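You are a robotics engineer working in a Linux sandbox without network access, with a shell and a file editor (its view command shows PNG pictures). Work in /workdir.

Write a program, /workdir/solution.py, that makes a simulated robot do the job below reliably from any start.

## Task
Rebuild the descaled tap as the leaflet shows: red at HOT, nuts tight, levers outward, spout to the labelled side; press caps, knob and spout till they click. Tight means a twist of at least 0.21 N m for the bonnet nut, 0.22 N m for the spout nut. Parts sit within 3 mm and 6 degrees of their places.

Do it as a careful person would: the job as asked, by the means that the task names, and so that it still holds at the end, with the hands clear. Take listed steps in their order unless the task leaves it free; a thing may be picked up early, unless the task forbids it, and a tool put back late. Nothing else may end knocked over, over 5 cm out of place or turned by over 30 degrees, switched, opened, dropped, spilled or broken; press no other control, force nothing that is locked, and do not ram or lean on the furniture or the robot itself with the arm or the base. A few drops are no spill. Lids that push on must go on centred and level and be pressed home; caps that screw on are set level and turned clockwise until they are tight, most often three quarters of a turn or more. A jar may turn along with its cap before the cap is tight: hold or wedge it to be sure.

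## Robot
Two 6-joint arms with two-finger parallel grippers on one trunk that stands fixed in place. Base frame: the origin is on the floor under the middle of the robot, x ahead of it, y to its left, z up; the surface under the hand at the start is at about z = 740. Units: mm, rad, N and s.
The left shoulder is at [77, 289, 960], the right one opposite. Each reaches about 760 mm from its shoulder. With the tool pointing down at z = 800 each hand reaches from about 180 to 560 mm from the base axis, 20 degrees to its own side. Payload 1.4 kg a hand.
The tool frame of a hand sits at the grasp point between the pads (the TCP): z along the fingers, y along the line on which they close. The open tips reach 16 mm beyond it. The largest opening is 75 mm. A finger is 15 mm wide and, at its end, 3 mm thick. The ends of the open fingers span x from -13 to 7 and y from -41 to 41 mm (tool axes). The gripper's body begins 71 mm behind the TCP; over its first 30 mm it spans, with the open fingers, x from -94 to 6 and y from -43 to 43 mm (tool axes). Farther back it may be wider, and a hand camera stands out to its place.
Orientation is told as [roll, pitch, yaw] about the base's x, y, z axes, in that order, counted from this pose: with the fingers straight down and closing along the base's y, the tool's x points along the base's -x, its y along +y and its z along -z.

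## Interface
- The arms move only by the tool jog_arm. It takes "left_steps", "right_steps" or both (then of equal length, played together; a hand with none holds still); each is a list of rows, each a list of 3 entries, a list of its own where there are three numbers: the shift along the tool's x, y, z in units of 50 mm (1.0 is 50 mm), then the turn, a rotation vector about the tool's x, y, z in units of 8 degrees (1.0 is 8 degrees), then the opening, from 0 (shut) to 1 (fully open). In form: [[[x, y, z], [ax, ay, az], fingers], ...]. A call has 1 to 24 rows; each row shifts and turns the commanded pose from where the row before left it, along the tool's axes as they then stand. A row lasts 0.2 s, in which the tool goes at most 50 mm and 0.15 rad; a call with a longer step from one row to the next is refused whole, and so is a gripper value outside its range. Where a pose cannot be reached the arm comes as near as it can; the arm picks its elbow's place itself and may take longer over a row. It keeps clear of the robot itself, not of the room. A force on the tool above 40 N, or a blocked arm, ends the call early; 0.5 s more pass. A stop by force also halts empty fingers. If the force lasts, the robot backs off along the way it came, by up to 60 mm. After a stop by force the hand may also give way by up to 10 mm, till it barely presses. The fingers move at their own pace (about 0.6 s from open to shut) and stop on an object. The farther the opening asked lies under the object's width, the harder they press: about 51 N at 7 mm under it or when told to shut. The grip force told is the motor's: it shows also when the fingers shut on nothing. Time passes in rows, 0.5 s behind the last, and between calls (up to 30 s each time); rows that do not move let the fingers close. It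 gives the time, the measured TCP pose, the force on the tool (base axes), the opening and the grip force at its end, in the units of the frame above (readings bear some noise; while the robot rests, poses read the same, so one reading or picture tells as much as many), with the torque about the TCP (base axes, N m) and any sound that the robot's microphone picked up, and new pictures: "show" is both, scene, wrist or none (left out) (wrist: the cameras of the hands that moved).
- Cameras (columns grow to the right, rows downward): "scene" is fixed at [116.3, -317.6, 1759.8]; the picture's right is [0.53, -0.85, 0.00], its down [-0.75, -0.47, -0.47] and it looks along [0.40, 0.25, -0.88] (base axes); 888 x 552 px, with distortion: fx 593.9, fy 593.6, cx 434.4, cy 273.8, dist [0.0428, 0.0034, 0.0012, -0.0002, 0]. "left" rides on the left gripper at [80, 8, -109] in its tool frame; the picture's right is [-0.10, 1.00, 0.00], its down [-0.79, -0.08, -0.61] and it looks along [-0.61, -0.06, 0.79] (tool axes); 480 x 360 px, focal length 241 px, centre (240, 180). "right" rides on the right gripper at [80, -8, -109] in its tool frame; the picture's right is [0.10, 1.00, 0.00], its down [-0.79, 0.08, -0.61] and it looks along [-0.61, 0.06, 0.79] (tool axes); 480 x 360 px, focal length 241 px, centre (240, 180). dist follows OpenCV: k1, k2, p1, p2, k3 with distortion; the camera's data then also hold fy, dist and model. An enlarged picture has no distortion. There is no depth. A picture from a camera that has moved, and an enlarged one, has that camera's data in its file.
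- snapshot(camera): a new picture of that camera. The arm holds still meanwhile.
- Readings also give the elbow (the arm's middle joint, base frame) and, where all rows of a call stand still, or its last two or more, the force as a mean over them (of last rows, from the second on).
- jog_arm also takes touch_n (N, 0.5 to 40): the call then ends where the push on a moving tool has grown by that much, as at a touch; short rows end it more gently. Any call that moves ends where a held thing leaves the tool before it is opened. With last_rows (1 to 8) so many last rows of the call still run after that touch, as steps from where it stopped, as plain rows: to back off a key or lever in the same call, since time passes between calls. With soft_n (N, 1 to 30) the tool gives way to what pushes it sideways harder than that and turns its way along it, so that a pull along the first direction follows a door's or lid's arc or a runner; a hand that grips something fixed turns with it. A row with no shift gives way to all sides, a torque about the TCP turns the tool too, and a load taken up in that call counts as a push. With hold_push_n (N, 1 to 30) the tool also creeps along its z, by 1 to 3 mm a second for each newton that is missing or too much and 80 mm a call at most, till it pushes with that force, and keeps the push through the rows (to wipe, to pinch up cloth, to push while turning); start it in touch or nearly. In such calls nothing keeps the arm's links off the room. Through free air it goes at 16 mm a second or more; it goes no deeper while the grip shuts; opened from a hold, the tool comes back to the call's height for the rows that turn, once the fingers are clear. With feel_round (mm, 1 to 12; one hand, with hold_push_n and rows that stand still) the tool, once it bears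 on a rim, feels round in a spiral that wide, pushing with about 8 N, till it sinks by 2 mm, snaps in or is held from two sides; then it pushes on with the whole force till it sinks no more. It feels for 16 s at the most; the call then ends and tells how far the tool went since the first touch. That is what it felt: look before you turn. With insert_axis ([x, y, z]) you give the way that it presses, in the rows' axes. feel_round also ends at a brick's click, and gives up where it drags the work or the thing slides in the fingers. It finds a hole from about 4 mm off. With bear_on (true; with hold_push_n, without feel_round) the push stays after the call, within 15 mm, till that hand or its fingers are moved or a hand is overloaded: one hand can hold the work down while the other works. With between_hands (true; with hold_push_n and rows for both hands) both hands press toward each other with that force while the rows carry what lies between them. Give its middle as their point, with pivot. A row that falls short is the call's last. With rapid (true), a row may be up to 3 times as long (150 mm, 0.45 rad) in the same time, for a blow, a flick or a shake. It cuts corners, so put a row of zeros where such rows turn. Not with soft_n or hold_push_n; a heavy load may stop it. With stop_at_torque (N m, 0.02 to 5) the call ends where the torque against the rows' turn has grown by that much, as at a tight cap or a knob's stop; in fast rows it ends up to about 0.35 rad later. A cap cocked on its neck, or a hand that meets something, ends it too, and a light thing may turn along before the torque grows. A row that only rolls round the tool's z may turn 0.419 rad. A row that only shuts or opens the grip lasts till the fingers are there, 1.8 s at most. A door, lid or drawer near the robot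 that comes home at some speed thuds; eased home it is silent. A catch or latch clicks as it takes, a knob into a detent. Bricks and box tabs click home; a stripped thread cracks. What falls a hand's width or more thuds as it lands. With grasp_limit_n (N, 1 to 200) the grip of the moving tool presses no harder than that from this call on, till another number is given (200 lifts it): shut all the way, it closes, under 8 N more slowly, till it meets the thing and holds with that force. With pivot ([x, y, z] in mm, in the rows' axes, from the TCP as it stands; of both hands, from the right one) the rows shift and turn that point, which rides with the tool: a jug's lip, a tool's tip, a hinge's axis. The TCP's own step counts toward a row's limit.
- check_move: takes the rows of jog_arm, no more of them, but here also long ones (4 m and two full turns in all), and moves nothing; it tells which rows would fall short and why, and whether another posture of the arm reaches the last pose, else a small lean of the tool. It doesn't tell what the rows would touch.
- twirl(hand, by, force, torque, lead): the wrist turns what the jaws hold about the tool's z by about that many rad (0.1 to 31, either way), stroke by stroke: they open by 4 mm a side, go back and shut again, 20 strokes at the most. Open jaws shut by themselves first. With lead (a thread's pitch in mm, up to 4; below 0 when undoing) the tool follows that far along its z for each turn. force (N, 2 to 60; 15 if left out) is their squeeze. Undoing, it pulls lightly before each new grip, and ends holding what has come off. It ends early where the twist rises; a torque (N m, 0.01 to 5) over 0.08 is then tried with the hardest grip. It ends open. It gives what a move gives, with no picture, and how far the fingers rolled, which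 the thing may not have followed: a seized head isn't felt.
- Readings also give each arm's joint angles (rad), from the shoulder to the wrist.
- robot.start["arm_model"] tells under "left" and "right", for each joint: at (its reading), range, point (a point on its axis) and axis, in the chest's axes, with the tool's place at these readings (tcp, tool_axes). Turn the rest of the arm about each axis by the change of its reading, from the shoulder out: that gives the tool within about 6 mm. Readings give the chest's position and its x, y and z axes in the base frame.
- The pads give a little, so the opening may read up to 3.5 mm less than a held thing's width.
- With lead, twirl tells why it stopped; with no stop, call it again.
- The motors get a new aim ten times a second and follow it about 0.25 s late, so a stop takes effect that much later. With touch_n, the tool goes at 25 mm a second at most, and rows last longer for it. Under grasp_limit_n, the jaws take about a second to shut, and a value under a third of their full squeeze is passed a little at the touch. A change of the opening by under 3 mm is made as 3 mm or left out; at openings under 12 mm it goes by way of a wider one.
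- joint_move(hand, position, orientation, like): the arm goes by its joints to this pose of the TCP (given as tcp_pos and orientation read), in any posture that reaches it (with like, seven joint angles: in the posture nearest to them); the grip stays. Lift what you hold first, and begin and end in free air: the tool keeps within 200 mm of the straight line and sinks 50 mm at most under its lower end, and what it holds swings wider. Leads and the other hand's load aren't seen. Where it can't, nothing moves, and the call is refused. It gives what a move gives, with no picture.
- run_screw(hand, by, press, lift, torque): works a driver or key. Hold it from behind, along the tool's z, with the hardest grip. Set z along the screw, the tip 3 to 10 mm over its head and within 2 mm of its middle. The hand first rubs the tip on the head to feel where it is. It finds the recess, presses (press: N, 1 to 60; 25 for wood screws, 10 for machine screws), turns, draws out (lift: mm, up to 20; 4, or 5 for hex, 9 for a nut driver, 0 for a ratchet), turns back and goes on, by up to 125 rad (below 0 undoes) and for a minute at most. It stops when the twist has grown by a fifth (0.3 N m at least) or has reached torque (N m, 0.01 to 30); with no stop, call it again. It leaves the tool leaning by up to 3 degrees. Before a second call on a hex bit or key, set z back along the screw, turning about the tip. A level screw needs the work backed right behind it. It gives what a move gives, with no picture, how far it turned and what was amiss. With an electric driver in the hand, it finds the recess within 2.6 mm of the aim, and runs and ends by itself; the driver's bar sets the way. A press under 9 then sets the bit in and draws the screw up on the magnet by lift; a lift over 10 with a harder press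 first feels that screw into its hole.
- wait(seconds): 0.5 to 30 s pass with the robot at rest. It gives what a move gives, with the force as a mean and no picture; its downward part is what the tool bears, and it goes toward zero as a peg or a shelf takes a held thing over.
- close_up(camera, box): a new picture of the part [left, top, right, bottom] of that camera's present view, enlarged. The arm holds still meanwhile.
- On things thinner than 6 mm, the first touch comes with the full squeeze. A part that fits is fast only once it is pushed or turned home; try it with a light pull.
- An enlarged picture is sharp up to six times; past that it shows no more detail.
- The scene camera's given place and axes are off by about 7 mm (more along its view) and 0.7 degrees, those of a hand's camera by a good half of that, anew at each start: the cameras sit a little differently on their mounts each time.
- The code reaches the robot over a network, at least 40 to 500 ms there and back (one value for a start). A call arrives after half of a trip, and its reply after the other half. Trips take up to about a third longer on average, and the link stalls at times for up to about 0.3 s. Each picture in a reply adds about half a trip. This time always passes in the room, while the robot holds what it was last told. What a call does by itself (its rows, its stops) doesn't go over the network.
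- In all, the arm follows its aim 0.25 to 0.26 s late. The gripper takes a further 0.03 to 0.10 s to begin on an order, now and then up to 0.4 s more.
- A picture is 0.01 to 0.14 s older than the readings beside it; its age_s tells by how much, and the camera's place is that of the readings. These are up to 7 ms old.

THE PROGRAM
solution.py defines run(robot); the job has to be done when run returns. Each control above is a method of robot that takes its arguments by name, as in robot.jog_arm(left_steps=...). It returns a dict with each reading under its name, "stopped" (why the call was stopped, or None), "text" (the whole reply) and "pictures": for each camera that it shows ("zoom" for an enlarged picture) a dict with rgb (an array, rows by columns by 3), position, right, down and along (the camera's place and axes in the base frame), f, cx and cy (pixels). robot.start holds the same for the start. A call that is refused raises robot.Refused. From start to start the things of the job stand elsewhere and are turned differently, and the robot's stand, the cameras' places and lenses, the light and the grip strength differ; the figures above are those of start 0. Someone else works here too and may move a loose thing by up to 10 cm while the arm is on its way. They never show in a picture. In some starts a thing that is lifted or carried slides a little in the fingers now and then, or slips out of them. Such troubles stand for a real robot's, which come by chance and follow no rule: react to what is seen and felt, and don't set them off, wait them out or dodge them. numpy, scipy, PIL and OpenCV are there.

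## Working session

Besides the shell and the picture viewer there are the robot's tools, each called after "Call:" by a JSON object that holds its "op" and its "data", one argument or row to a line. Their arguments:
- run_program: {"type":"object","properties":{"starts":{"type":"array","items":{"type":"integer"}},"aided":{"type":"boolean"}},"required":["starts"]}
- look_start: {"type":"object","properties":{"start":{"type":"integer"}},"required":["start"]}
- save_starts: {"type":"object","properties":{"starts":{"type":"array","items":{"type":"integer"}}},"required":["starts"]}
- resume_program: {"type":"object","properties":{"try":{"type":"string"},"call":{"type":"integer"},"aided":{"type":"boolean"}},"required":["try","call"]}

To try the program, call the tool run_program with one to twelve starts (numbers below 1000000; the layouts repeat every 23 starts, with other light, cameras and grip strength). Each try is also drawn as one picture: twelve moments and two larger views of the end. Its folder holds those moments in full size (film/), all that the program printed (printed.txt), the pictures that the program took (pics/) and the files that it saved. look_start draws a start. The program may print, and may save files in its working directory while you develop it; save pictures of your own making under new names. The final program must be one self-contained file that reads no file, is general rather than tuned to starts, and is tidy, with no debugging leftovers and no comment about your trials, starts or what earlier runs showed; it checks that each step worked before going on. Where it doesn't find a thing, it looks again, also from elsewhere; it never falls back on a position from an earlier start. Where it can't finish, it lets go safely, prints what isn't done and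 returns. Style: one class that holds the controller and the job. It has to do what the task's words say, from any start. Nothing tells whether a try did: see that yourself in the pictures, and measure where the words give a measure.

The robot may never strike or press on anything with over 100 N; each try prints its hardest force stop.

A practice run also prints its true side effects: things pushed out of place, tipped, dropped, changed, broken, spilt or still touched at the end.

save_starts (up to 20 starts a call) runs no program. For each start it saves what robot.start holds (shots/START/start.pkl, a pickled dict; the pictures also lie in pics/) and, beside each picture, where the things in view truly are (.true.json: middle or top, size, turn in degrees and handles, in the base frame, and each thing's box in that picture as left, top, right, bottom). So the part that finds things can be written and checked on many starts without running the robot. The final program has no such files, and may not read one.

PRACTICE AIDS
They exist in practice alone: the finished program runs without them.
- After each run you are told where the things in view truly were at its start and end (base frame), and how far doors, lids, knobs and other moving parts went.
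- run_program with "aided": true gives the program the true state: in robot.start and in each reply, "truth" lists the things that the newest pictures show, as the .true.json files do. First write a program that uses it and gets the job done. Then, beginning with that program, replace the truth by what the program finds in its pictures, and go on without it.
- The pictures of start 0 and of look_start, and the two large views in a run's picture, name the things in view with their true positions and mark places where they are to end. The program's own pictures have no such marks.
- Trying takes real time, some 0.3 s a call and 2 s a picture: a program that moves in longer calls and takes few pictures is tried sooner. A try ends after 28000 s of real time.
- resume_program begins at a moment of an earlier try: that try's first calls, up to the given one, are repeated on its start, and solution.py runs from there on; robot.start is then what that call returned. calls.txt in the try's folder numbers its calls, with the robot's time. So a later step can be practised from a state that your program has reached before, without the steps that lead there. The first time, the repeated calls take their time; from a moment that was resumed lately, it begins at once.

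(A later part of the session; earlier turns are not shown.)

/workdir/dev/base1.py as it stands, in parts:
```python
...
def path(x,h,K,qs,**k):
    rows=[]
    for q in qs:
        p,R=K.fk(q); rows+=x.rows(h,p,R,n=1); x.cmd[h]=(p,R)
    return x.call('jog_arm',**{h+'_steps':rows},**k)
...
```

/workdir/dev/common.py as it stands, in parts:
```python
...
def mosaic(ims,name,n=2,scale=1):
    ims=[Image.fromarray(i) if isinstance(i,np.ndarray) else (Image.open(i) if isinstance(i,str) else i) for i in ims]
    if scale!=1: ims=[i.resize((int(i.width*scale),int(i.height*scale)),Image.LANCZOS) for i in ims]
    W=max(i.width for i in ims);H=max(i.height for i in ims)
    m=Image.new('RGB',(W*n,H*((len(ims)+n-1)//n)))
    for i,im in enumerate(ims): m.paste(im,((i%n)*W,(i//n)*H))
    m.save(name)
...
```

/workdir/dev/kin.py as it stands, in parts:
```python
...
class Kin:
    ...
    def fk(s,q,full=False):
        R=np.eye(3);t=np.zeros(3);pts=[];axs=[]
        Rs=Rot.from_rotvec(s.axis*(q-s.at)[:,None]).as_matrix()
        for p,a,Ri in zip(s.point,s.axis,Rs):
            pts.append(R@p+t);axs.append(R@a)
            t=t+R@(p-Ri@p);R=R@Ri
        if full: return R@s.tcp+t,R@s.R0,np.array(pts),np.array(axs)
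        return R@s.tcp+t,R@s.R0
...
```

View /workdir/m1.png

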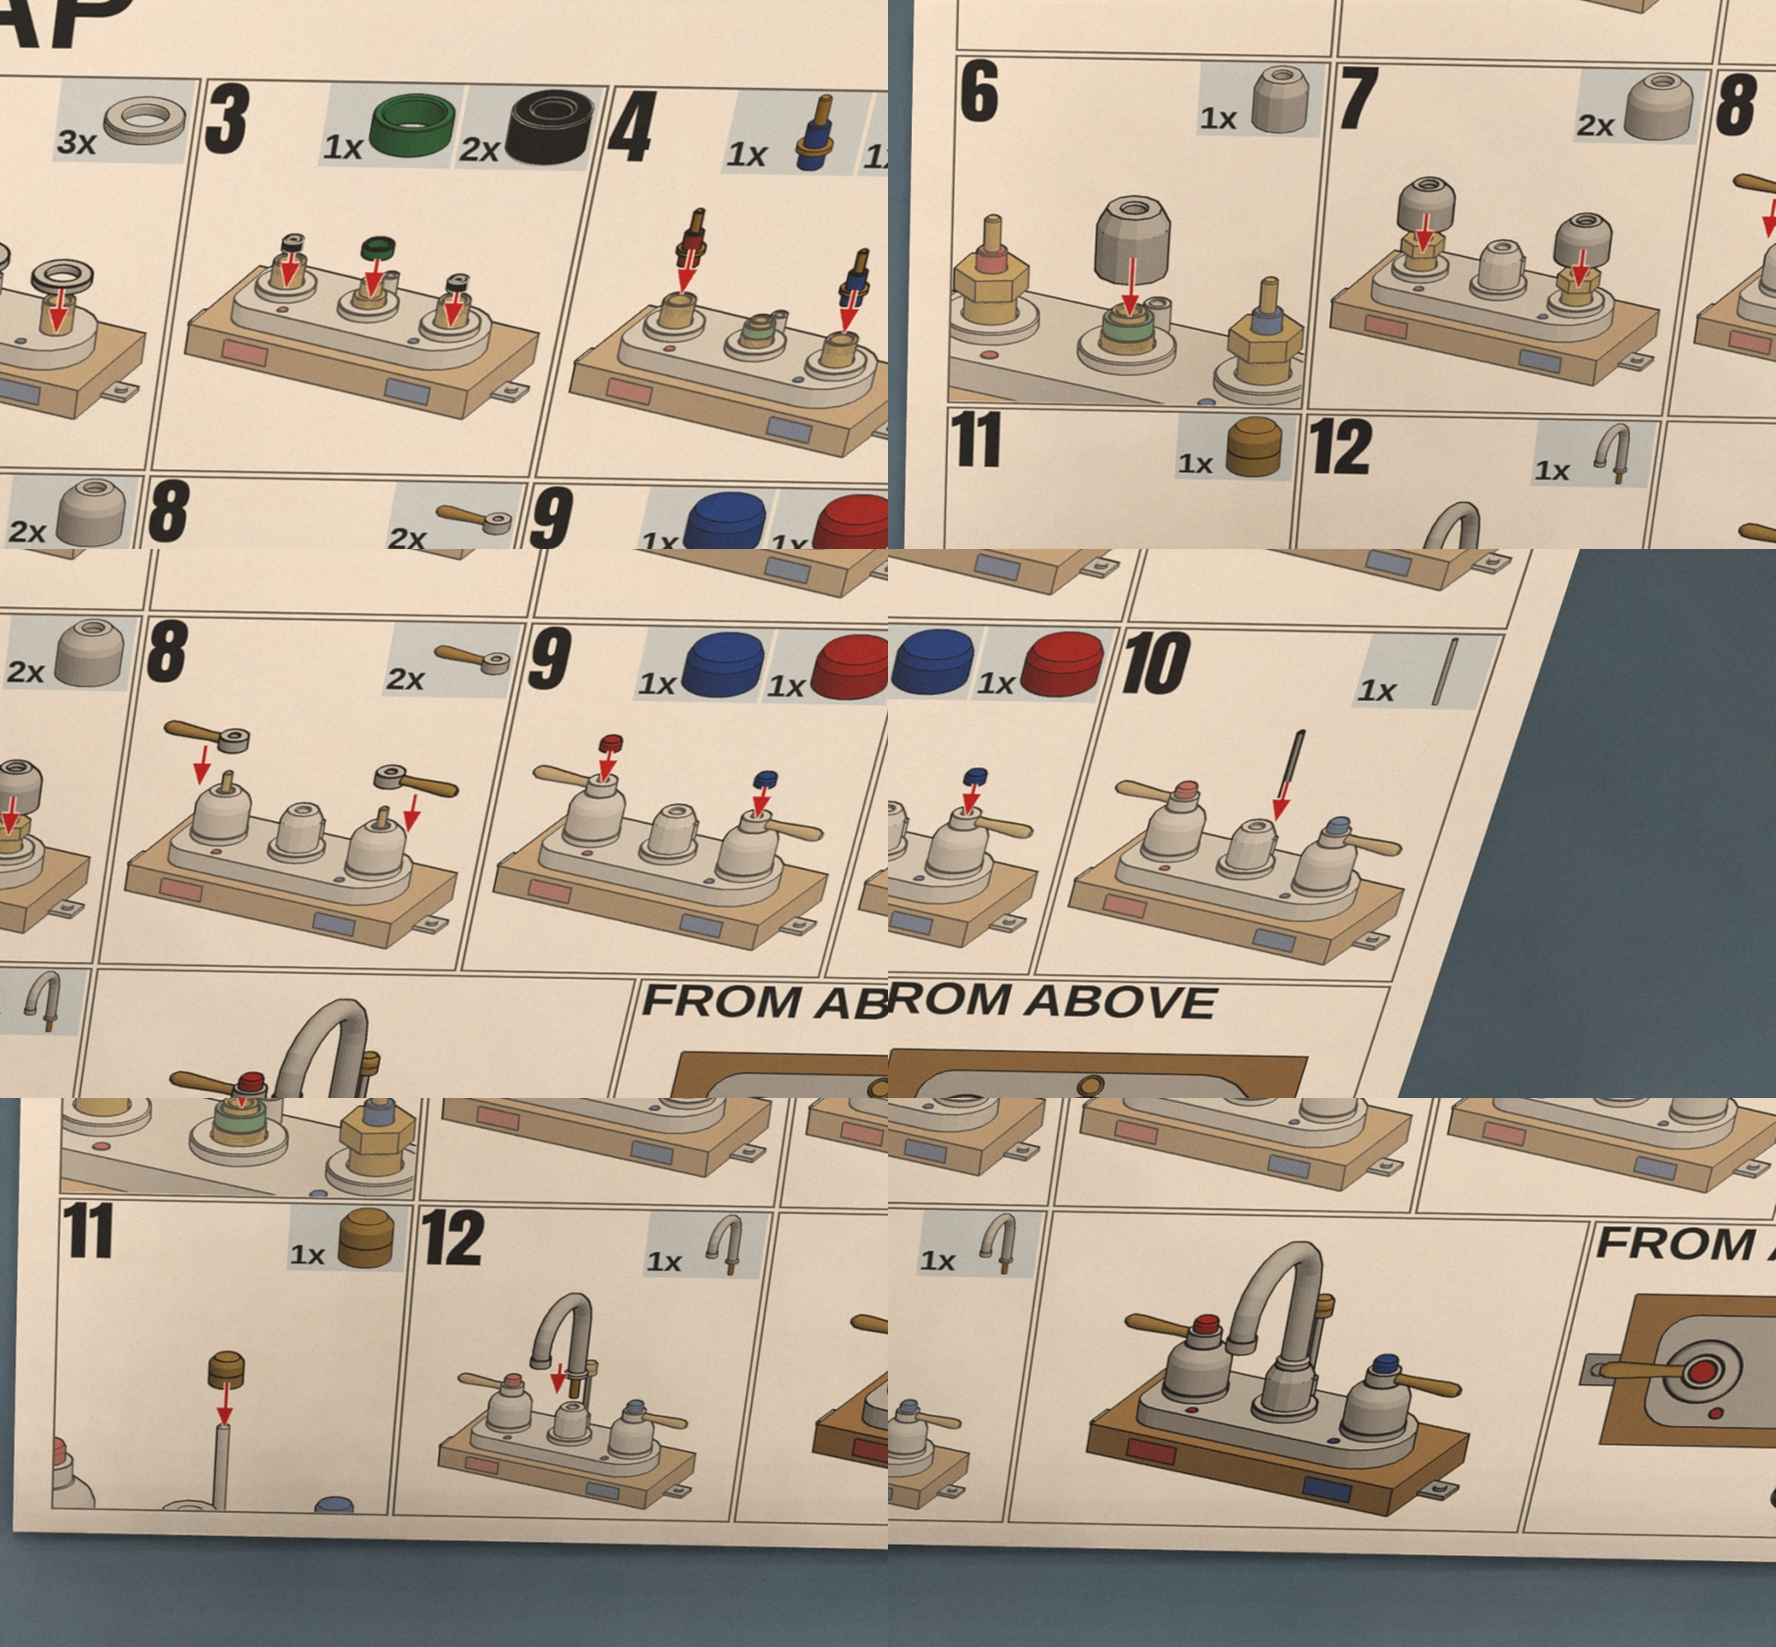

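```bash
cd /workdir && python3 - <<'E'
import sys; sys.path.insert(0,'dev')
from common import *
L=pickle.load(open('runs/007_start4/log.pkl','rb'))
ims=[]
for e in L['log']:
    if e['tag']=='fingers':
        for k,p in e['reply']['pictures'].items():
            print(e['name'],e['args'] if e['name']!='jog_arm' else '',k,e['read']['right_width'],e['read']['left_width'])
            ims.append(np.clip(255*(p['rgb']/255.)**.6,0,255).astype(np.uint8))
mosaic(ims[:6],'m1.png',3,1.25)
print(L['start']['arm_model']['right'])
print({k:v for k,v in L['start']['pictures']['right'].items() if k!='rgb'})
E
```

```text
jog_arm  right 75.1 75.1
close_up {'camera': 'right', 'box': [160, 100, 320, 220]} zoom 75.1 75.1
jog_arm  right 38.1 75.1
close_up {'camera': 'right', 'box': [160, 100, 320, 220]} zoom 38.1 75.1
jog_arm  right 0.0 75.1
close_up {'camera': 'right', 'box': [160, 100, 320, 220]} zoom 0.0 75.1
jog_arm  left 0.0 75.1
close_up {'camera': 'left', 'box': [160, 100, 320, 220]} zoom 0.0 75.1
jog_arm  left 0.0 38.1
close_up {'camera': 'left', 'box': [160, 100, 320, 220]} zoom 0.0 38.1
jog_arm  left 0.0 0.0
close_up {'camera': 'left', 'box': [160, 100, 320, 220]} zoom 0.0 0.0
{'at': [0.49655, 0.19164, 0.0, 1.55247, 1.35699, 1.58877, 0.49044], 'range': [[-2.58309, 3.01942], [-1.53589, 2.05949], [0.0, 0.0], [0.03491, 3.05433], [-1.53589, 1.53589], [0.03491, 3.10669], [-2.05949, 2.05949]], 'point': [[60.0, -300.0, -40.9], [77.6, -290.5, 0.0], [77.6, -290.5, 0.0], [121.8, -266.5, 259.2], [343.1, -146.6, 276.0], [380.4, -126.4, 203.7], [347.3, -145.1, 166.8]], 'axis': [[0.0, 0.0, 1.0], [-0.4764, 0.8792, 0.0], [0.0, 0.0, 0.0], [-0.4764, 0.8792, 0.0], [-0.4764, 0.8792, 0.0], [-0.8785, -0.476, -0.0404], [0.0441, 0.0034, -0.999]], 'slides': [False, False, False, False, False, False,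 False], 'tcp': [309.1, -144.9, 34.0], 'tool_axes': [[-0.999, -0.0056, -0.0441], [-0.0058, 1.0, 0.0032], [0.0441, 0.0034, -0.999]]}
{'position': array([ 224.3, -153.5, 1099.4]), 'right': array([-0.1021,  0.9948,  0.    ]), 'down': array([0.7587, 0.0779, 0.6468]), 'along': array([ 0.6433,  0.0661, -0.7628]), 'f': 240.9, 'cx': 240.0, 'cy': 180.0, 'age_s': 0.044}
```

View /workdir/m1.png

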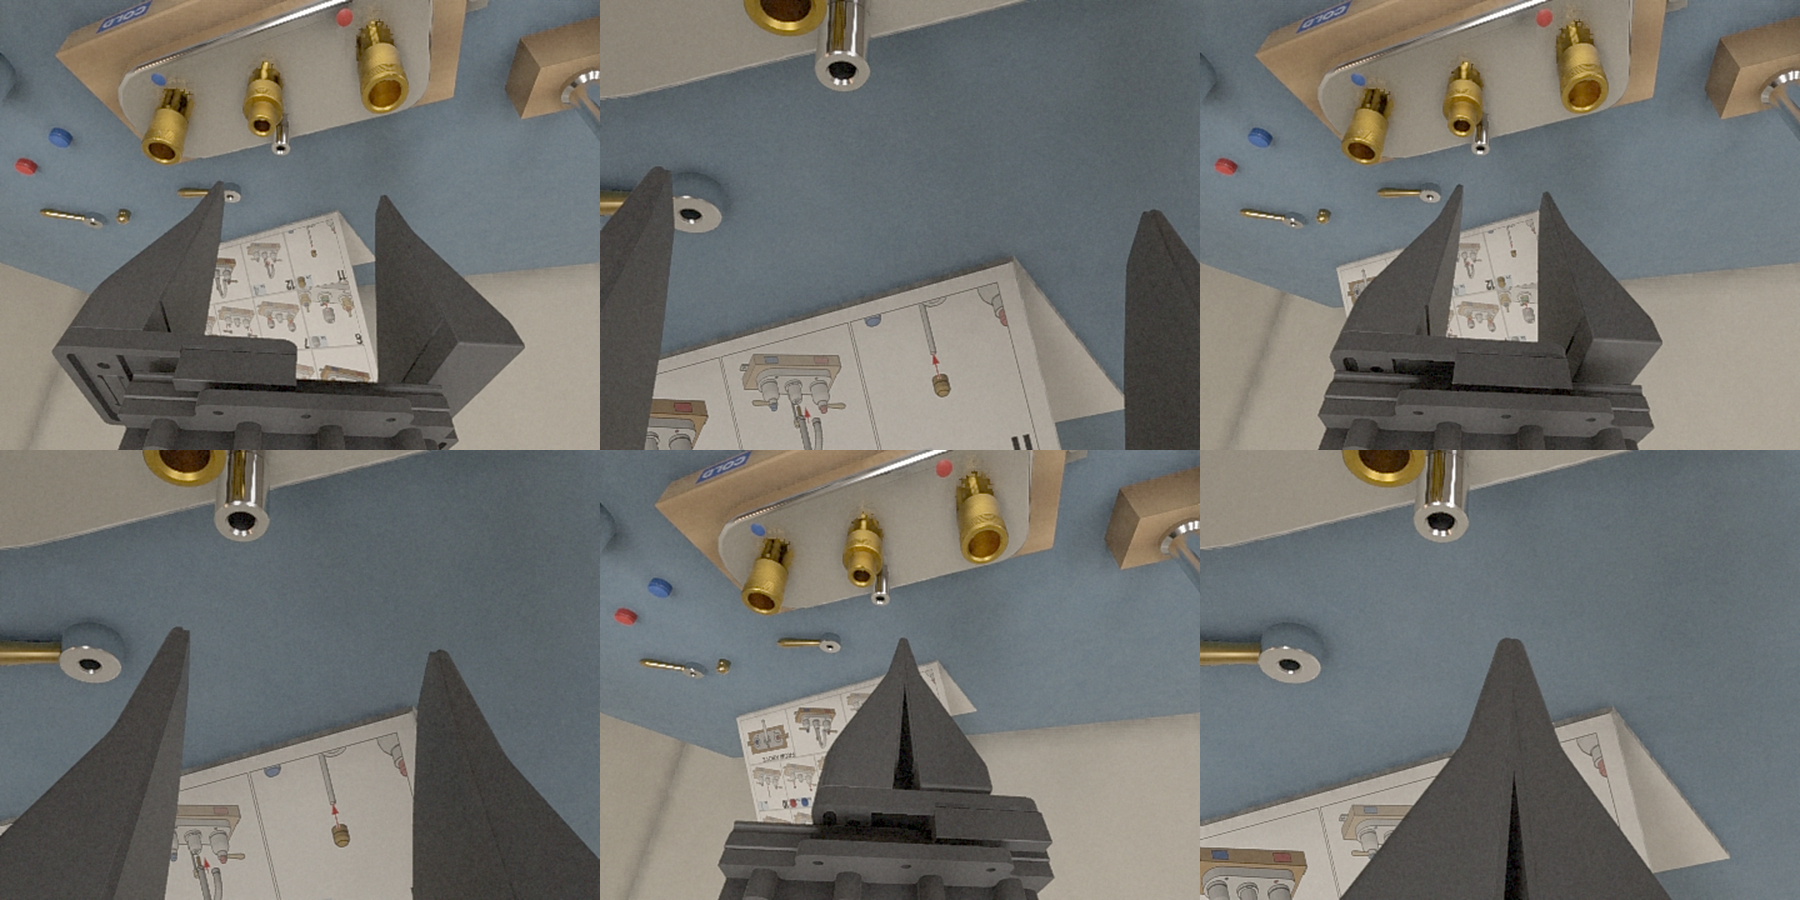

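```bash
cd /workdir && cat runs/008_start4/solution.py | tail -32; python3 - <<'E'
import sys; sys.path.insert(0,'dev')
from kin import *
import pickle
np.set_printoptions(precision=2,suppress=True,linewidth=200)
s=pickle.load(open('shots/4/start.pkl','rb'))
K=Kin(s,'right')
for a in (0.04,.3,1,2,2.4,2.6,2.8,2.9,3.05):
    q=K.at.copy();q[2]=a; p,R,P,A=K.fk(q,True); print(a,np.linalg.norm(P[3]-P[1]))
print(s.keys()); print(s['text'][:1500])
E
```

```text
    for q in qs:
        p,R=K.fk(q); rows+=x.rows(h,p,R,n=1); x.cmd[h]=(p,R)
    return x.call('jog_arm',**{h+'_steps':rows},**k)
def getq(x,h,K):
    qj=np.array(x.last[h+'_joint angles'])[[0,1,3,4,5,6]]; p,R=x.pose(h)
    def f(q):
        a,B=K.fk(q); return np.r_[(a-p)/0.1,Rot.from_matrix(B@R.T).as_rotvec()/0.0005,(q-qj)/0.002]
    return least_squares(f,qj).x
def jm(x,h,p,R):
    p=np.array(p,float)
    r=x.call('joint_move',hand=h,position=p.tolist(),orientation=rpy_of(R).tolist()); x.cmd[h]=(p,R); return r
def main(x):
    h='right'; K=Kin(x.r.start,h)
    x.go('left',[260,400,990],TR(0,0))
    p=np.array([510,-110,870.]);R=TR(25,20)
    jm(x,h,p,R); x.call('wait',seconds=2)
    q0,e=K.ik(p,R)
    D=np.array([9,35,13,25,19,17])/1000
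    for j in range(5):
        for sg in(1,-1):
            q=getq(x,h,K); jm(x,h,*K.fk(q))
            for d in np.arange(0,45,1.5):
                qq=q.copy(); qq[j]+=sg*(D[j]*.6+d/1000)
                path(x,h,K,[qq],tag=('ramp',j,sg,qq)); x.log[-1]['q1']=getq(x,h,K)
    for j in range(5):
        q=getq(x,h,K); jm(x,h,*K.fk(q))
        for a in (0,4,8,12,16,22):
            for sg in (1,1,1,-1,-1,-1):
                q=getq(x,h,K); qq=q.copy(); qq[j]+=sg*(D[j]+a/1000)
                path(x,h,K,[qq,qq,q],tag=('pulse',j,sg*a,q))
                x.log[-1]['q1']=getq(x,h,K)
    x.show(h,x.call('wait',seconds=4)); jm(x,h,*x.cmd[h]); x.show(h,x.call('wait',seconds=4))
0.04 513.7108727809674
0.3 516.0560290299944
1 479.47694633209284
2 329.0754660505984
2.4 243.55901596307805
2.6 196.9642284211914
2.8 148.45296609832735
2.9 123.64839092501742
3.05 85.99118923285596
dict_keys(['stopped', 'text', 't', 'left_tcp_pos', 'left_orientation', 'left_contact_force', 'left_wrist_torque', 'left_width', 'left_grasp_force', 'left_joint angles', 'left_elbow', 'right_tcp_pos', 'right_orientation', 'right_contact_force', 'right_wrist_torque', 'right_width', 'right_grasp_force', 'right_joint angles', 'right_elbow', 'chest position', 'chest axes', 'pictures', 'arm_model'])
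t: 0.0
left_tcp_pos: [306.7, 145.4, 990.1]
left_orientation: [0.001, -0.033, 0.023]
left_contact_force: [-0.1, 0.4, 0.8]
left_wrist_torque: [-0.04, -0.04, -0.03]
left_width: 75.1
left_grasp_force: 0.1
left_joint angles: [0.494, 0.19, 0.0, 1.571, 1.353, 1.588, 0.517]
left_elbow: [122.1, 266.9, 1219.0]
right_tcp_pos: [309.0, -145.1, 994.0]
right_orientation: [0.003, -0.043, 0.005]
right_contact_force: [0.1, -0.4, 0.5]
right_wrist_torque: [0.01, -0.01, -0.02]
right_width: 75.1
right_grasp_force: 0.0
right_joint angles: [0.497, 0.192, 0.0, 1.552, 1.358, 1.588, 0.49]
right_elbow: [122.1, -267.0, 1219.0]
chest position: [0.1, -0.1, 960.1]
chest axes: [[1.0, -0.0004, 0.0], [0.0004, 1.0, 0.0], [0.0, 0.0, 1.0]]
```

```bash
mkdir -p /workdir/src && cd /workdir && cat > src/a_head.py <<'E'
"""Rebuilds the basin tap, part by part, in the order of its leaflet.

Lengths are in mm, angles in rad.  Poses are 4 x 4 matrices.  A small motion is six numbers: a shift, then a rotation
vector about a given point.
"""
from types import SimpleNamespace as Record

import cv2
import numpy as np
from scipy.optimize import least_squares
from scipy.spatial.transform import Rotation

DEG = np.pi / 180
UP = np.array([0.0, 0.0, 1.0])
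FINGERS_DOWN = np.diag([-1.0, 1.0, -1.0])
JOINTS = [0, 1, 3, 4, 5, 6]


# ---------------------------------------------------------------------------------------------------------------- poses

def turn(vector):
    return cv2.Rodrigues(np.array(vector, float))[0]


def frame(position=(0, 0, 0), rotation=np.eye(3)):
    pose = np.eye(4)
    pose[:3, :3], pose[:3, 3] = rotation, position
    return pose


def inverse(pose):
    return frame(-pose[:3, :3].T @ pose[:3, 3], pose[:3, :3].T)


def apply(pose, points):
    return np.asarray(points, float) @ pose[:3, :3].T + pose[:3, 3]


def shifted(pose, by):
    return frame(pose[:3, 3] + by, pose[:3, :3])


def motion(step, pivot):
    rotation = turn(step[3:])
    return frame(pivot + step[:3] - rotation @ pivot, rotation)


def difference(start, end):
    return np.r_[end[:3, 3] - start[:3, 3], Rotation.from_matrix(end[:3, :3] @ start[:3, :3].T).as_rotvec()]


def leaning(tilt, yaw):
    """The tool's orientation with the fingers leaning by tilt from straight down toward the heading yaw."""
    return turn([0, 0, yaw]) @ turn([0, -tilt, 0]) @ FINGERS_DOWN


def wrap(angle, period=2 * np.pi):
    return (angle + period / 2) % period - period / 2


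def unit(vectors):
    return vectors / np.maximum(np.linalg.norm(vectors, axis=-1, keepdims=True), 1e-9)


def norm(vector):
    return float(np.linalg.norm(vector))

E
cat > src/m_motion.py <<'E'
    # ------------------------------------------------------------------------------------------------------ kinematics

    def make_arm(self, name):
        start = self.robot.start
        model = start['arm_model'][name]
        chest = frame(start['chest position'], np.array(start['chest axes']).T)
        tool = Rotation.from_matrix(np.array(model['tool_axes']).T).as_matrix()
        arm = Record(name=name, side=1 if name == 'left' else -1, at=np.array(model['at'])[JOINTS],
                     limits=np.array(model['range'])[JOINTS], points=apply(chest, np.array(model['point'])[JOINTS]),
                     axes=unit(np.array(model['axis'])[JOINTS] @ chest[:3, :3].T), home=chest @ frame(model['tcp'], tool),
                     base=np.eye(4), zero=np.zeros(6), slack=np.zeros(6), lag=LAG.copy(), kick=KICK.copy(),
                     opening=75.0, sightings=[], held=None, in_step=False)
        arm.q, arm.aim = arm.at.copy(), arm.at.copy()
        self.read(arm, start)
        arm.mount = inverse(arm.reading) @ self.camera_pose(start['pictures'][name])
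        arm.given_mount = arm.mount.copy()
        return arm

    @staticmethod
    def forward(arm, q):
        """The tool's pose and Jacobian at the joint angles q."""
        rotation, shift, points, axes = np.eye(3), np.zeros(3), [], []
        for point, axis, angle in zip(arm.points, arm.axes, q - arm.at):
            points.append(rotation @ point + shift)
            axes.append(rotation @ axis)
            rotation = rotation @ turn(axis * angle)
            shift = points[-1] - rotation @ point
        pose, axes = frame(shift, rotation) @ arm.home, np.array(axes)
        return pose, np.vstack([np.cross(axes, pose[:3, 3] - points).T, axes.T])

    def solve(self, arm, pose, q=None):
        """The joint readings at which the tool truly stands at pose, or None if that is out of reach."""
        goal, weight = inverse(arm.base) @ pose, np.array([1, 1, 1, 200, 200, 200])
        if q is None:
            offset = goal[:3, 3] - arm.points[0]
            q = np.array([np.arctan2(offset[1], offset[0]), 0.8, 1.2, 0.9, 1.57, 0.0])
        q = q + arm.zero
        low, high = arm.limits[:, 0] + 0.08, arm.limits[:, 1] - 0.08
        low[2] = STRAIGHTEST_ELBOW
        for _ in range(25):
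            now, jacobian = self.forward(arm, q)
            error = difference(now, goal) * weight
            if norm(error) < 0.02:
                return q - arm.zero
            step = np.linalg.lstsq(jacobian * weight[:, None], error, rcond=None)[0]
            q = np.clip(q + step / max(1, 2.5 * np.abs(step).max()), low, high)
        return None

    def tool(self, arm, q=None):
        """Where the tool truly is, now or at the joint readings q."""
        return arm.base @ self.forward(arm, arm.zero + (arm.q + arm.slack if q is None else q))[0]

    def jacobian(self, arm, point, q=None):
        """How a point that rides with the tool moves, and how the tool turns, with each joint."""
        pose, jacobian = self.forward(arm, arm.zero + (arm.q if q is None else q))
        jacobian = np.kron(np.eye(2), arm.base[:3, :3]) @ jacobian
        jacobian[:3] += np.cross(jacobian[3:].T, point - (arm.base @ pose)[:3, 3]).T
        return jacobian

    # ---------------------------------------------------------------------------------------------------------- motion

    def read(self, arm, reply):
        rotation = Rotation.from_euler('xyz', reply[arm.name + '_orientation']).as_matrix() @ FINGERS_DOWN
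        arm.reading = frame(reply[arm.name + '_tcp_pos'], rotation)
        arm.width, arm.grip = reply[arm.name + '_width'], reply[arm.name + '_grasp_force']
        arm.force = np.array(reply[arm.name + '_contact_force'])
        q = np.array(reply[arm.name + '_joint angles'])[JOINTS]
        pose, jacobian = self.forward(arm, q)
        weight = np.array([10, 10, 10, 2000, 2000, 2000])
        q += np.linalg.lstsq(np.vstack([jacobian * weight[:, None], 500 * np.eye(6)]),
                             np.r_[difference(pose, arm.reading) * weight, np.zeros(6)], rcond=None)[0]
        arm.slack = np.clip(arm.slack - (q - arm.q), -BACKLASH, BACKLASH)
        arm.q = q

    def call(self, control, **arguments):
        reply = getattr(self.robot, control)(**arguments)
        if 'left_tcp_pos' in reply:
            for arm in self.arms:
                self.read(arm, reply)
        self.heard += reply.get('text', '')
        return reply

    def synchronise(self, arm):
        """Gives the arm an absolute command, so that the aim of its motors is known again."""
        pose = self.forward(arm, arm.q)[0]
        orientation = Rotation.from_matrix(pose[:3, :3] @ FINGERS_DOWN).as_euler('xyz')
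        arm.aim = arm.q.copy()
        self.call('joint_move', hand=arm.name, position=pose[:3, 3].tolist(), orientation=orientation.tolist())
        arm.in_step = True

    def send(self, arm, aims, **options):
        """Plays joint aims as rows.  Returns why the robot stopped, or None."""
        rows, row_aims, aim, pose = [], [], arm.aim, self.forward(arm, arm.aim)[0]
        for goal in aims:
            step = difference(pose, self.forward(arm, goal)[0])
            pieces = int(max(norm(step[:3]) / 48, norm(step[3:]) / 0.14)) + 1
            for piece in range(1, pieces + 1):
                row_aims.append(aim + (goal - aim) * piece / pieces)
                after = self.forward(arm, row_aims[-1])[0]
                step = difference(np.eye(4), inverse(pose) @ after)
                rows.append([(step[:3] / 50).tolist(), (step[3:] / (8 * DEG)).tolist(), arm.opening / 75])
                pose = after
            aim = goal
        calls = -(-len(rows) // 24)
        for batch in np.array_split(np.arange(len(rows)), calls):
            reply = self.call('jog_arm', **{arm.name + '_steps': [rows[i] for i in batch]}, **options)
            arm.aim = row_aims[batch[-1]]
            if reply['stopped']:
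                arm.aim, arm.in_step = arm.q.copy(), False
                return reply['stopped']
        return None

    @staticmethod
    def led(arm, q, travel):
        """The aim that brings the joints to q against their friction when they move the way of travel."""
        middle, half = arm.lag.mean(0), (arm.lag[0] - arm.lag[1]) / 2
        return q + middle + half * np.clip(travel / 0.001, -1, 1)

    def follow(self, arm, path, **options):
        """Moves along a path of joint readings, and learns from its end how far each joint trails its aim."""
        path = np.array(path)
        travel = np.diff(np.vstack([arm.q, path]), axis=0)
        aims = [self.led(arm, q, way) for q, way in zip(path, travel)]
        before = arm.q
        stopped = self.send(arm, aims + aims[-1:], **options)
        if not stopped:
            for j in np.flatnonzero((np.abs(travel[-1]) > 0.002) & ((arm.q - before) * np.sign(travel[-1]) > 0.03)):
                way = int(travel[-1, j] < 0)
                arm.lag[way, j] += 0.5 * np.clip(arm.aim[j] - arm.q[j] - arm.lag[way, j], -0.015, 0.015)
        return stopped

    def line(self, arm, start, end, stride, q):
        """Joint readings along a straight line between two poses of the tool."""
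        step = difference(start, end)
        count = int(max(norm(step[:3]), 250 * norm(step[3:])) / stride) + 1
        path = []
        for i in range(1, count + 1):
            q = self.solve(arm, motion(step * i / count, start[:3, 3]) @ start, q)
            if q is None:
                raise Setback('a pose is out of reach')
            path.append(q)
        return path

    def move(self, arm, pose, stride=20, **options):
        return self.follow(arm, self.line(arm, self.tool(arm), pose, stride, arm.q), **options)

    def pulse(self, arm, step):
        """Moves the joints by a few mrad each with one short kick, as they would stick and jump under a steady aim."""
        joints, sign = np.arange(6), np.sign(step) * (np.abs(step) > 0.0006)
        way, rest = (step < 0).astype(int), self.led(arm, arm.q, 0 * step)
        size = np.minimum(np.abs(step), LONGEST_PULSE)
        kick = sign * ((arm.lag[0] - arm.lag[1]) / 2 + arm.kick[way, joints] + size / PULSE_YIELD)
        before, after = arm.q, rest + sign * size
        self.send(arm, [rest, rest, rest + kick, after, after])
        gone = sign * (arm.q - before)
        change = np.where(gone < 0.0004, np.maximum(size, 0.0012), 0.6 * (size - gone)) / PULSE_YIELD
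        arm.kick[way, joints] += np.abs(sign) * np.clip(change, -0.008, 0.008)

    def settle(self, arm, pose, tolerance=(0.7, 0.7, 0.7), angle=1.0 * DEG, point=None, tries=25):
        """Brings a point of the tool (else the TCP) to within tolerance of its place at pose."""
        point = np.zeros(3) if point is None else point
        scale = np.r_[tolerance, [angle] * 3]
        for _ in range(tries):
            now = self.tool(arm) @ frame(point)
            error = difference(now, pose @ frame(point)) / scale
            if np.abs(error).max() < 1:
                return True
            jacobian = self.jacobian(arm, now[:3, 3]) / scale[:, None]
            self.pulse(arm, self.best_step(jacobian, error))
        return False

    @staticmethod
    def best_step(jacobian, error):
        """The joint step that is likely to leave the least error, given that every joint that moves also scatters."""
        best, least = None, np.inf
        reach = np.linalg.norm(jacobian, axis=0)
        for choice in range(1, 64):
            used = np.array([choice >> j & 1 for j in range(6)], bool)
            step = np.zeros(6)
            step[used] = np.linalg.lstsq(np.vstack([jacobian[:, used], np.diag(0.25 * reach[used])]),
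                                         np.r_[error, np.zeros(used.sum())], rcond=None)[0]
            if np.abs(step[used]).min() < 0.0006:
                continue
            cost = norm(error - jacobian @ step) ** 2 + norm(reach * np.hypot(0.25 * step, SCATTER * used)) ** 2
            if cost < least:
                best, least = step, cost
        return np.zeros(6) if best is None else best

E
cat > src/c_const.py <<'E'

# The joints: how far each trails its aim (moving up, moving down), its play, and how it answers a short kick.
LAG = np.array([[6, 30, 12, 22, 18, 15], [-6, -37, -25, -22, -18, -15]]) / 1000
BACKLASH = np.array([3, 1.5, 0, 1, 4, 2.2]) / 1000
KICK = np.array([[9, 12, 2, 8, 8, 4], [9, 12, 2, 8, 8, 4]]) / 1000
PULSE_YIELD = np.array([0.3, 0.6, 0.5, 0.44, 0.33, 0.37])
LONGEST_PULSE = np.array([12, 20, 20, 20, 15, 15]) / 1000
SCATTER = np.array([0.6, 2.0, 1.2, 0.8, 0.6, 0.6]) / 1000
STRAIGHTEST_ELBOW = 0.5


class Setback(Exception):
    """A step did not work as planned."""


class TapBuilder:
    def __init__(self, robot):
        self.robot, self.heard = robot, ''
        self.arms = self.left, self.right = self.make_arm('left'), self.make_arm('right')

    @staticmethod
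    def camera_pose(picture):
        axes = np.array([picture['right'], picture['down'], picture['along']]).T
        return frame(picture['position'], Rotation.from_matrix(axes).as_matrix())

E
cat > dev/harness.py <<'E'

import pickle, time, traceback, os
np.set_printoptions(precision=2,suppress=True,linewidth=200)
class Spy:
    def __init__(s,robot): s.r=robot; s.start=robot.start; s.Refused=robot.Refused; s.log=[]; s.n=0; s.tag=None; s.last=robot.start
    def __getattr__(s,name):
        def f(**k):
            r=getattr(s.r,name)(**k); s.n+=1
            if 'left_tcp_pos' in r: s.last=r
            ex=[l for l in r.get('text','').split('\n') if l and not l.startswith(('left_','right_','chest','t:')) and 'pics/' not in l and 'picture' not in l.lower()]
            if ex or r.get('stopped'): print('   [%d]'%s.n,name,r.get('stopped') or '',ex)
            s.log.append(dict(n=s.n,name=name,args=k,tag=s.tag,reply={a:b for a,b in r.items() if a!='pictures'}))
            return r
        return f
OUT={}
def run(robot):
    spy=Spy(robot); t0=time.time()
    try: main(spy)
    except Exception: traceback.print_exc(file=__import__('sys').stdout)
    finally:
        pickle.dump(dict(start={k:v for k,v in robot.start.items()},log=spy.log,out=OUT),open('log.pkl','wb')); print('calls',spy.n,'sim t',spy.last['t'],'real',round(time.time()-t0),'cpu',round(time.process_time()))
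E
cat > dev/mk.sh <<'E'
#!/bin/bash
# usage: mk.sh experiment.py   (no argument: final program)
cd /workdir
cat src/*.py > dev/core.py
if [ -n "$1" ]; then cat dev/core.py dev/harness.py "$@" > solution.py; else cat dev/core.py > solution.py; fi
python3 -m py_compile solution.py
E
chmod +x dev/mk.sh; mkdir -p exp
cat > exp/e1.py <<'E'
def main(spy):
    b=TapBuilder(spy); a=b.right
    for arm in b.arms: b.synchronise(arm)
    b.move(b.left,frame([260,400,990],leaning(0,0.3)),30)
    cam=b.camera_pose(spy.start['pictures']['scene']); sp=spy.start['pictures']['scene']
    OUT['f']=[]
    def shot():
        T=b.tool(a); d=apply(inverse(cam),apply(T,[-15,0,-25])); u=d[:2]/d[2]*sp['f']+[sp['cx'],sp['cy']]
        OUT['f'].append((b.call('close_up',camera='scene',box=[int(u[0])-74,int(u[1])-46,int(u[0])+74,int(u[1])+46])['pictures']['zoom'],T,a.width))
    p=np.array([560,-250,1150.]); v=unit(cam[:3,3]-p); z=unit(np.cross(np.cross(v,[1,0,0]),v))
    for op,R in((0,np.array([-v,np.cross(z,-v),z]).T),(0,np.array([np.cross(v,z),v,z]).T),(75,np.array([np.cross(v,z),v,z]).T)):
        a.opening=op; q=b.solve(a,frame(p,R)); print(q)
        if q is not None:
            b.follow(a,np.linspace(a.q,q,22)[1:]); b.call('wait',seconds=1); shot()
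    rng=np.random.default_rng(0); OUT['s']=[]
    q=b.solve(a,frame([450,-280,900],leaning(.4,0))); b.follow(a,np.linspace(a.q,q,22)[1:])
    for i in range(14):
        p=np.array([rng.uniform(400,530),rng.uniform(-400,-200),rng.uniform(830,870)]); T=frame(p,leaning(rng.uniform(.4,.55),np.arctan2(p[1]+300,p[0]-60)+rng.uniform(-.2,.2)))
        b.move(a,shifted(T,[0,0,45]),30); b.move(a,T,10); e0=difference(T,b.tool(a)); n=spy.n; tr=[]
        P=b.pulse
        def pulse(arm,step):
            q=arm.q;k=arm.kick.copy(); P(arm,step); OUT['s'].append((i,step,arm.q-q,k,arm.lag.copy()))
        b.pulse=pulse; ok=b.settle(a,T); del b.pulse
        print(i,'e0',e0[:3],e0[3:]/DEG,'n',spy.n-n,ok,difference(T,b.tool(a))[:3])
    print(a.lag*1000,a.kick*1000)
E
dev/mk.sh exp/e1.py
```

```text
(no output)
```

Call:
{"op": "run_program", "data": {
  "starts": [4]
}}

```text
start 4: the program ran to its end; ended at 175 s after 91 calls; force stops 0; side effects: none; picture: runs/009_start4/film.png
truly, at the start (base frame, mm): trim ring middle [406.0, -224.0, 744.0], turned -99.0 degrees; trim ring middle [378.0, -322.0, 744.0], turned -89.0 degrees; trim ring middle [421.0, -468.0, 744.0], turned -68.0 degrees; seat washer middle [407.0, 106.0, 745.0], turned -110.0 degrees; red cartridge middle [585.0, 220.0, 791.0], turned -90.0 degrees; valve bell middle [456.0, -318.0, 761.0], turned -94.0 degrees; tap lever middle [654.0, -234.0, 746.0], turned -107.0 degrees; seat washer middle [395.0, 159.0, 745.0], turned -57.0 degrees; blue cartridge middle [585.0, 275.0, 791.0], turned -90.0 degrees; valve bell middle [466.0, -394.0, 761.0], turned -99.0 degrees; tap lever middle [647.0, -447.0, 746.0], turned -127.0 degrees; spout seal middle [421.0, 46.0, 745.0], turned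 -59.0 degrees; lift rod middle [585.0, 165.0, 785.0], turned -90.0 degrees; bonnet nut middle [490.0, 169.0, 747.0], turned -106.0 degrees; red index cap middle [553.0, -404.0, 746.0], turned -92.0 degrees; bonnet nut middle [437.0, 271.0, 747.0], turned -120.0 degrees
truly, at the end (base frame, mm): trim ring middle [406.0, -224.0, 744.0], turned -99.0 degrees; trim ring middle [378.0, -322.0, 744.0], turned -89.0 degrees; trim ring middle [421.0, -468.0, 744.0], turned -68.0 degrees; seat washer middle [407.0, 106.0, 745.0], turned -110.0 degrees; red cartridge middle [585.0, 220.0, 791.0], turned -90.0 degrees; valve bell middle [456.0, -318.0, 761.0], turned -94.0 degrees; tap lever middle [654.0, -234.0, 746.0], turned -107.0 degrees; seat washer middle [395.0, 159.0, 745.0], turned -57.0 degrees; blue cartridge middle [585.0, 275.0, 791.0], turned -90.0 degrees; valve bell middle [466.0, -394.0, 761.0], turned -99.0 degrees; tap lever middle [647.0, -447.0, 746.0], turned -127.0 degrees; spout seal middle [421.0, 46.0, 745.0], turned -59.0 degrees; lift rod middle [585.0, 165.0, 785.0], turned -90.0 degrees; bonnet nut middle [490.0, 169.0, 747.0], turned -106.0 degrees; red index cap middle [553.0, -404.0, 746.0], turned -92.0 degrees; bonnet nut middle [437.0, 271.0, 747.0], turned -120.0 degrees
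urn about the tool's z of: [1.92, -2.094]"]
   [69] jog_arm  ["right joints allow a turn about the tool's z of: [1.92, -2.094]"]
   [70] jog_arm  ["right joints allow a turn about the tool's z of: [1.92, -2.094]"]
   [71] jog_arm  ["right joints allow a turn about the tool's z of: [1.92, -2.094]"]
   [72] jog_arm  ["right joints allow a turn about the tool's z of: [1.92, -2.094]"]
   [73] jog_arm  ["right joints allow a turn about the tool's z of: [1.92, -2.094]"]
   [74] jog_arm  ["right joints allow a turn about the tool's z of: [1.92, -2.094]"]
   [75] jog_arm  ["right joints allow a turn about the tool's z of: [2.094, -2.094]"]
10 e0 [-0.81 -2.34  0.11] [ 0.05 -0.09 -0.25] n 7 True [-0.01 -0.44 -0.22]
   [76] jog_arm  ["right joints allow a turn about the tool's z of: [1.92, -2.269]"]
   [77] jog_arm  ["right joints allow a turn about the tool's z of: [1.92, -2.269]"]
   [78] jog_arm  ["right joints allow a turn about the tool's z of: [1.92, -2.269]"]
   [79] jog_arm  ["right joints allow a turn about the tool's z of: [1.92, -2.269]"]
   [80] jog_arm  ["right joints allow a turn about the tool's z of: [1.92, -2.269]"]
   [81] jog_arm  ["right joints allow a turn about the tool's z of: [1.92, -2.269]"]
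   [82] jog_arm  ["right joints allow a turn about the tool's z of: [1.92, -2.269]"]
11 e0 [-0.58  0.31 -3.22] [ 0.27  0.98 -0.13] n 5 True [ 0.2  -0.2   0.18]
   [83] jog_arm  ["right joints allow a turn about the tool's z of: [2.094, -2.094]"]
   [84] jog_arm  ["right joints allow a turn about the tool's z of: [1.92, -2.094]"]
   [85] jog_arm  ["right joints allow a turn about the tool's z of: [1.92, -2.094]"]
   [86] jog_arm  ["right joints allow a turn about the tool's z of: [1.92, -2.094]"]
   [87] jog_arm  ["right joints allow a turn about the tool's z of: [1.92, -2.094]"]
   [88] jog_arm  ["right joints allow a turn about the tool's z of: [1.92, -2.269]"]
12 e0 [-0.22  1.39 -2.52] [0.01 0.26 0.14] n 4 True [ 0.26 -0.28 -0.61]
   [89] jog_arm  ["right joints allow a turn about the tool's z of: [1.92, -2.269]"]
   [90] jog_arm  ["right joints allow a turn about the tool's z of: [1.92, -2.269]"]
   [91] jog_arm  ["right joints allow a turn about the tool's z of: [1.92, -2.269]"]
13 e0 [-1.27  0.89  0.88] [-0.03 -0.08 -0.2 ] n 1 True [0.55 0.55 0.35]
[[  9.26  22.42  10.75  31.79  16.39  12.49]
 [ -6.99 -25.05 -28.72 -20.63 -19.18 -14.58]] [[10.7  13.75 11.4   7.31  3.14  2.94]
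 [ 6.46 17.63 -8.99 15.34 13.43  7.15]]
calls 91 sim t 175.0 real 88 cpu 2
```

```bash
cd /workdir && sed -i "s/and 'pics\/' not in l/and 'joints allow' not in l and 'pics\/' not in l/" dev/harness.py && grep -v 'joints allow' runs/009_start4/printed.txt | head -40; python3 - <<'E'
import sys; sys.path.insert(0,'dev')
from common import *
np.set_printoptions(precision=1,suppress=True,linewidth=200)
L=pickle.load(open('runs/009_start4/log.pkl','rb'))
for i,s,d,k,l in L['out']['s'][:60]: print(i,s*1000,d*1000)
mosaic([np.clip(255*(f[0]['rgb']/255.)**.6,0,255).astype(np.uint8) for f in L['out']['f']],'m1.png',2)
E
```

```text
[ 0.15  0.08  2.22 -1.09  1.68 -0.14]
   [6] close_up  ['5.97 times; it has an f, cx and cy of its own']
[ 0.    0.2   2.25 -1.24  1.54  1.49]
   [9] close_up  ['5.97 times; it has an f, cx and cy of its own']
[ 0.    0.2   2.25 -1.24  1.54  1.49]
   [12] close_up  ['5.97 times; it has an f, cx and cy of its own']
0 e0 [ 0.21 -1.2   2.5 ] [-0.42 -0.34 -0.17] n 6 True [-0.57  0.28  0.58]
1 e0 [0.17 0.36 1.29] [-0.18 -0.37 -0.01] n 3 True [-0.13  0.35 -0.39]
2 e0 [0.71 1.1  1.42] [ 0.07 -0.33  0.13] n 10 True [ 0.17 -0.    0.29]
3 e0 [-1.8   0.96 -2.12] [-0.1   0.58  0.4 ] n 1 True [0.45 0.17 0.35]
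4 e0 [-2.17  0.61 -1.71] [-0.11  0.18 -0.04] n 3 True [-0.03  0.06  0.06]
5 e0 [ 0.73 -0.78  0.77] [-0.02 -0.04 -0.28] n 4 True [0.7  0.48 0.18]
6 e0 [-0.48  0.17 -0.56] [0.05 0.1  0.11] n 0 True [-0.48  0.17 -0.56]
7 e0 [-0.33 -1.36 -1.05] [ 0.16  0.31 -0.08] n 4 True [ 0.09  0.41 -0.51]
8 e0 [-3.56  1.1  -1.75] [-0.08  0.29  0.08] n 2 True [-0.12  0.41 -0.3 ]
9 e0 [0.19 0.12 0.36] [-0.17 -0.1   0.1 ] n 0 True [0.19 0.12 0.36]
10 e0 [-0.81 -2.34  0.11] [ 0.05 -0.09 -0.25] n 7 True [-0.01 -0.44 -0.22]
11 e0 [-0.58  0.31 -3.22] [ 0.27  0.98 -0.13] n 5 True [ 0.2  -0.2   0.18]
12 e0 [-0.22  1.39 -2.52] [0.01 0.26 0.14] n 4 True [ 0.26 -0.28 -0.61]
13 e0 [-1.27  0.89  0.88] [-0.03 -0.08 -0.2 ] n 1 True [0.55 0.55 0.35]
[[  9.26  22.42  10.75  31.79  16.39  12.49]
 [ -6.99 -25.05 -28.72 -20.63 -19.18 -14.58]] [[10.7  13.75 11.4   7.31  3.14  2.94]
 [ 6.46 17.63 -8.99 15.34 13.43  7.15]]
calls 91 sim t 175.0 real 88 cpu 2
0 [ 0.   5.9  0.  -1.4 -6.3  1.2] [-0.2 -1.9  0.2 -3.1 -7.6  2.9]
0 [ 0.   5.9  0.   1.3  0.  -1.1] [ 0.6  4.3 -0.6 11.4 -0.7 -0.2]
0 [ 0.   3.8  0.  -6.9  1.9 -0.9] [ 0.1  3.1 -1.  -1.4  1.3 -1.7]
0 [ 0.   0.   0.  -4.8  2.1 -1. ] [  0.6  -0.2   0.9 -11.2   4.1  -0.8]
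0 [0.  0.  0.  3.8 3.7 0. ] [ 0.3 -0.7  0.2  0.1  5.1  0.3]
0 [0.  0.  0.  3.5 2.  0. ] [ 0.   0.1 -1.6 10.   1.1 -0.4]
1 [ 0.   0.   3.9 -3.8  1.9  0. ] [ 1.6 -1.7 -1.3 -2.6  2.9  0.1]
1 [0.  0.  4.6 0.  1.9 0. ] [-0.2  0.5  8.1  1.3 -0.2 -1. ]
1 [ 0.   0.   0.  -5.9  1.7  0. ] [ 1.9 -1.   1.  -8.5  3.4  0.6]
2 [ 0.   0.   4.3 -3.1  6.5 -1.5] [ 2.4 -1.9 -0.2 -0.6  8.5 -0.4]
2 [ 0.   0.   4.5 -2.6  0.   1. ] [ 1.1  0.4  8.7 -4.4  0.4 -0. ]
2 [ 0.   0.  -2.8  0.  -0.8  0. ] [ 0.2 -0.6  0.7 -1.  -0.   0.2]
2 [ 0.  0. -3.  0.  0.  0.] [  0.2  -0.1 -18.   -0.1   0.8   1.7]
2 [0.  4.4 5.9 9.6 0.  0. ] [-1.5 15.   2.2 23.3 -2.5 -1.9]
2 [ 0. -6.  0. -7.  0.  0.] [-2.4  0.3 -1.4 -2.1 -0.4 -0.2]
2 [ 0.  -5.5  0.  -5.5  0.   0. ] [ 1.6 -2.2  1.1 -9.7  0.8 -0. ]
2 [ 0.  -5.9  0.   2.3  0.   0. ] [ 0.6 -1.4 -0.6 -0.1  0.1  0.7]
2 [ 0. -5.  0.  3.  0.  0.] [-0.1 -7.3 -3.   1.9 -0.4  1.1]
2 [0.  0.  5.9 0.  0.  0. ] [-0.3 -0.2  5.7 -0.4 -0.1 -1.3]
3 [-2.2 -5.   0.  -4.1  3.4  2.7] [-2.5 -9.5  0.9 -7.   1.8  2.9]
4 [ 0.   0.  -4.4 -2.7  0.  -1.1] [  0.2  -1.4 -10.9   0.2   0.2  -5.6]
4 [0.  0.  3.6 2.  0.  4. ] [-0.1 -0.7  1.1  0.8  0.8  5. ]
4 [0.  0.  3.5 0.  0.  3.4] [ 0.7 -0.7  3.6  1.2  0.1  3.2]
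5 [ 0.   0.   0.   2.8 -5.4 -1.5] [ -2.   -0.8  -2.1   5.3 -10.7  -3.5]
5 [ 0.   0.   3.5 -2.5  1.9  0. ] [ 0.6 -1.1  7.5 -1.2  1.5  0.4]
5 [ 0.   0.  -2.3 -5.3  1.9  0. ] [ 2.3 -0.  -0.7 -2.4  1.4  1.2]
5 [ 0.   0.   0.  -6.4  1.9  0. ] [ 0.3  0.4 -1.  -8.4  0.7 -1.1]
7 [ 2.5 -2.8  0.   0.  -1.7  1.3] [-0.8 -2.1  0.4 -2.1 -5.1 -2.5]
7 [ 2.5 -2.8  0.   1.  -1.7  1.2] [ 1.   0.4 -1.3  0.7 -0.6  0.8]
7 [3.2 0.  0.  1.  0.  1.7] [ 3.1  0.5 -1.6  1.   0.   0.1]
7 [1.4 0.  0.  3.5 0.  1. ] [ 2.7 -0.3  0.3  4.   1.   0.7]
8 [ 0.   0.  -4.2 -8.4  4.3  0. ] [  2.5  -1.9  -2.5 -11.1   5.3   1. ]
8 [0.  0.  0.  0.  4.3 0. ] [-2.3 -0.9  0.   1.   4.4 -1.2]
10 [ 3.4  0.   0.  -1.8 -4.5  1.3] [ 6.9 -1.  -1.2 -0.1 -3.7  2.5]
10 [ 0.   0.   0.   0.   3.7 -1.9] [ 0.4  0.2 -1.1  1.   0.9 -0.5]
10 [ 0.   0.   2.5 -1.8  4.7 -1.9] [ 2.4 -0.2 -0.2  1.1  9.   0.3]
10 [-2.   0.   2.7 -1.8  0.  -1. ] [ 0.4 -0.6  4.5 -1.7  0.1  0.4]
10 [-2.3  0.   0.  -4.5  0.  -1.6] [-2.5  0.9 -1.3 -5.  -0.4 -4.2]
10 [-2.3  0.   0.   1.9  0.  -1.5] [-2.9 -0.3  0.9 -0.5 -1.  -2.5]
10 [-2.2  0.   0.   1.   0.   0. ] [-4.  -0.5  0.7 -0.1  1.3  0.8]
11 [ 0.  -8.8  0.   0.   1.1 -3.6] [ -0.1 -16.3   2.1  -3.    3.6  -0.7]
11 [ 0.   0.   2.2  0.  -2.1 -1.9] [-0.8 -0.4  8.9  0.2 -2.4 -3.5]
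11 [ 0.   0.  -3.9 -4.4 -2.  -2.2] [ 1.1  0.5 -8.  -2.8  1.2  0.2]
11 [ 0.   0.   2.8  0.  -1.7 -2.4] [-0.6  0.   0.4 -0.7 -1.9 -2.5]
11 [ 0.   0.   2.8  0.  -1.6  0. ] [ 0.9 -0.8  2.9 -0.7  1.   0.9]
12 [-2.1 -6.4  0.   1.4  2.5 -1. ] [-3.8 -7.5 -0.2  0.9  2.4 -4.5]
12 [ 0.   0.   0.   0.  -1.1  2.9] [-0.6 -0.   0.   0.1  0.7  7.3]
12 [ 0.   0.   0.   0.  -2.3  0. ] [-0.6  0.7 -1.5  2.2 -2.2 -0.5]
12 [ 0.   0.   0.   1.4 -3.6  0. ] [ 3.2 -0.4  0.6 -0.3 -3.1  1.9]
13 [ 0.   3.   0.  -6.5  2.8 -4.1] [ 1.4  3.5 -1.4 -7.3  0.8 -2.6]
```

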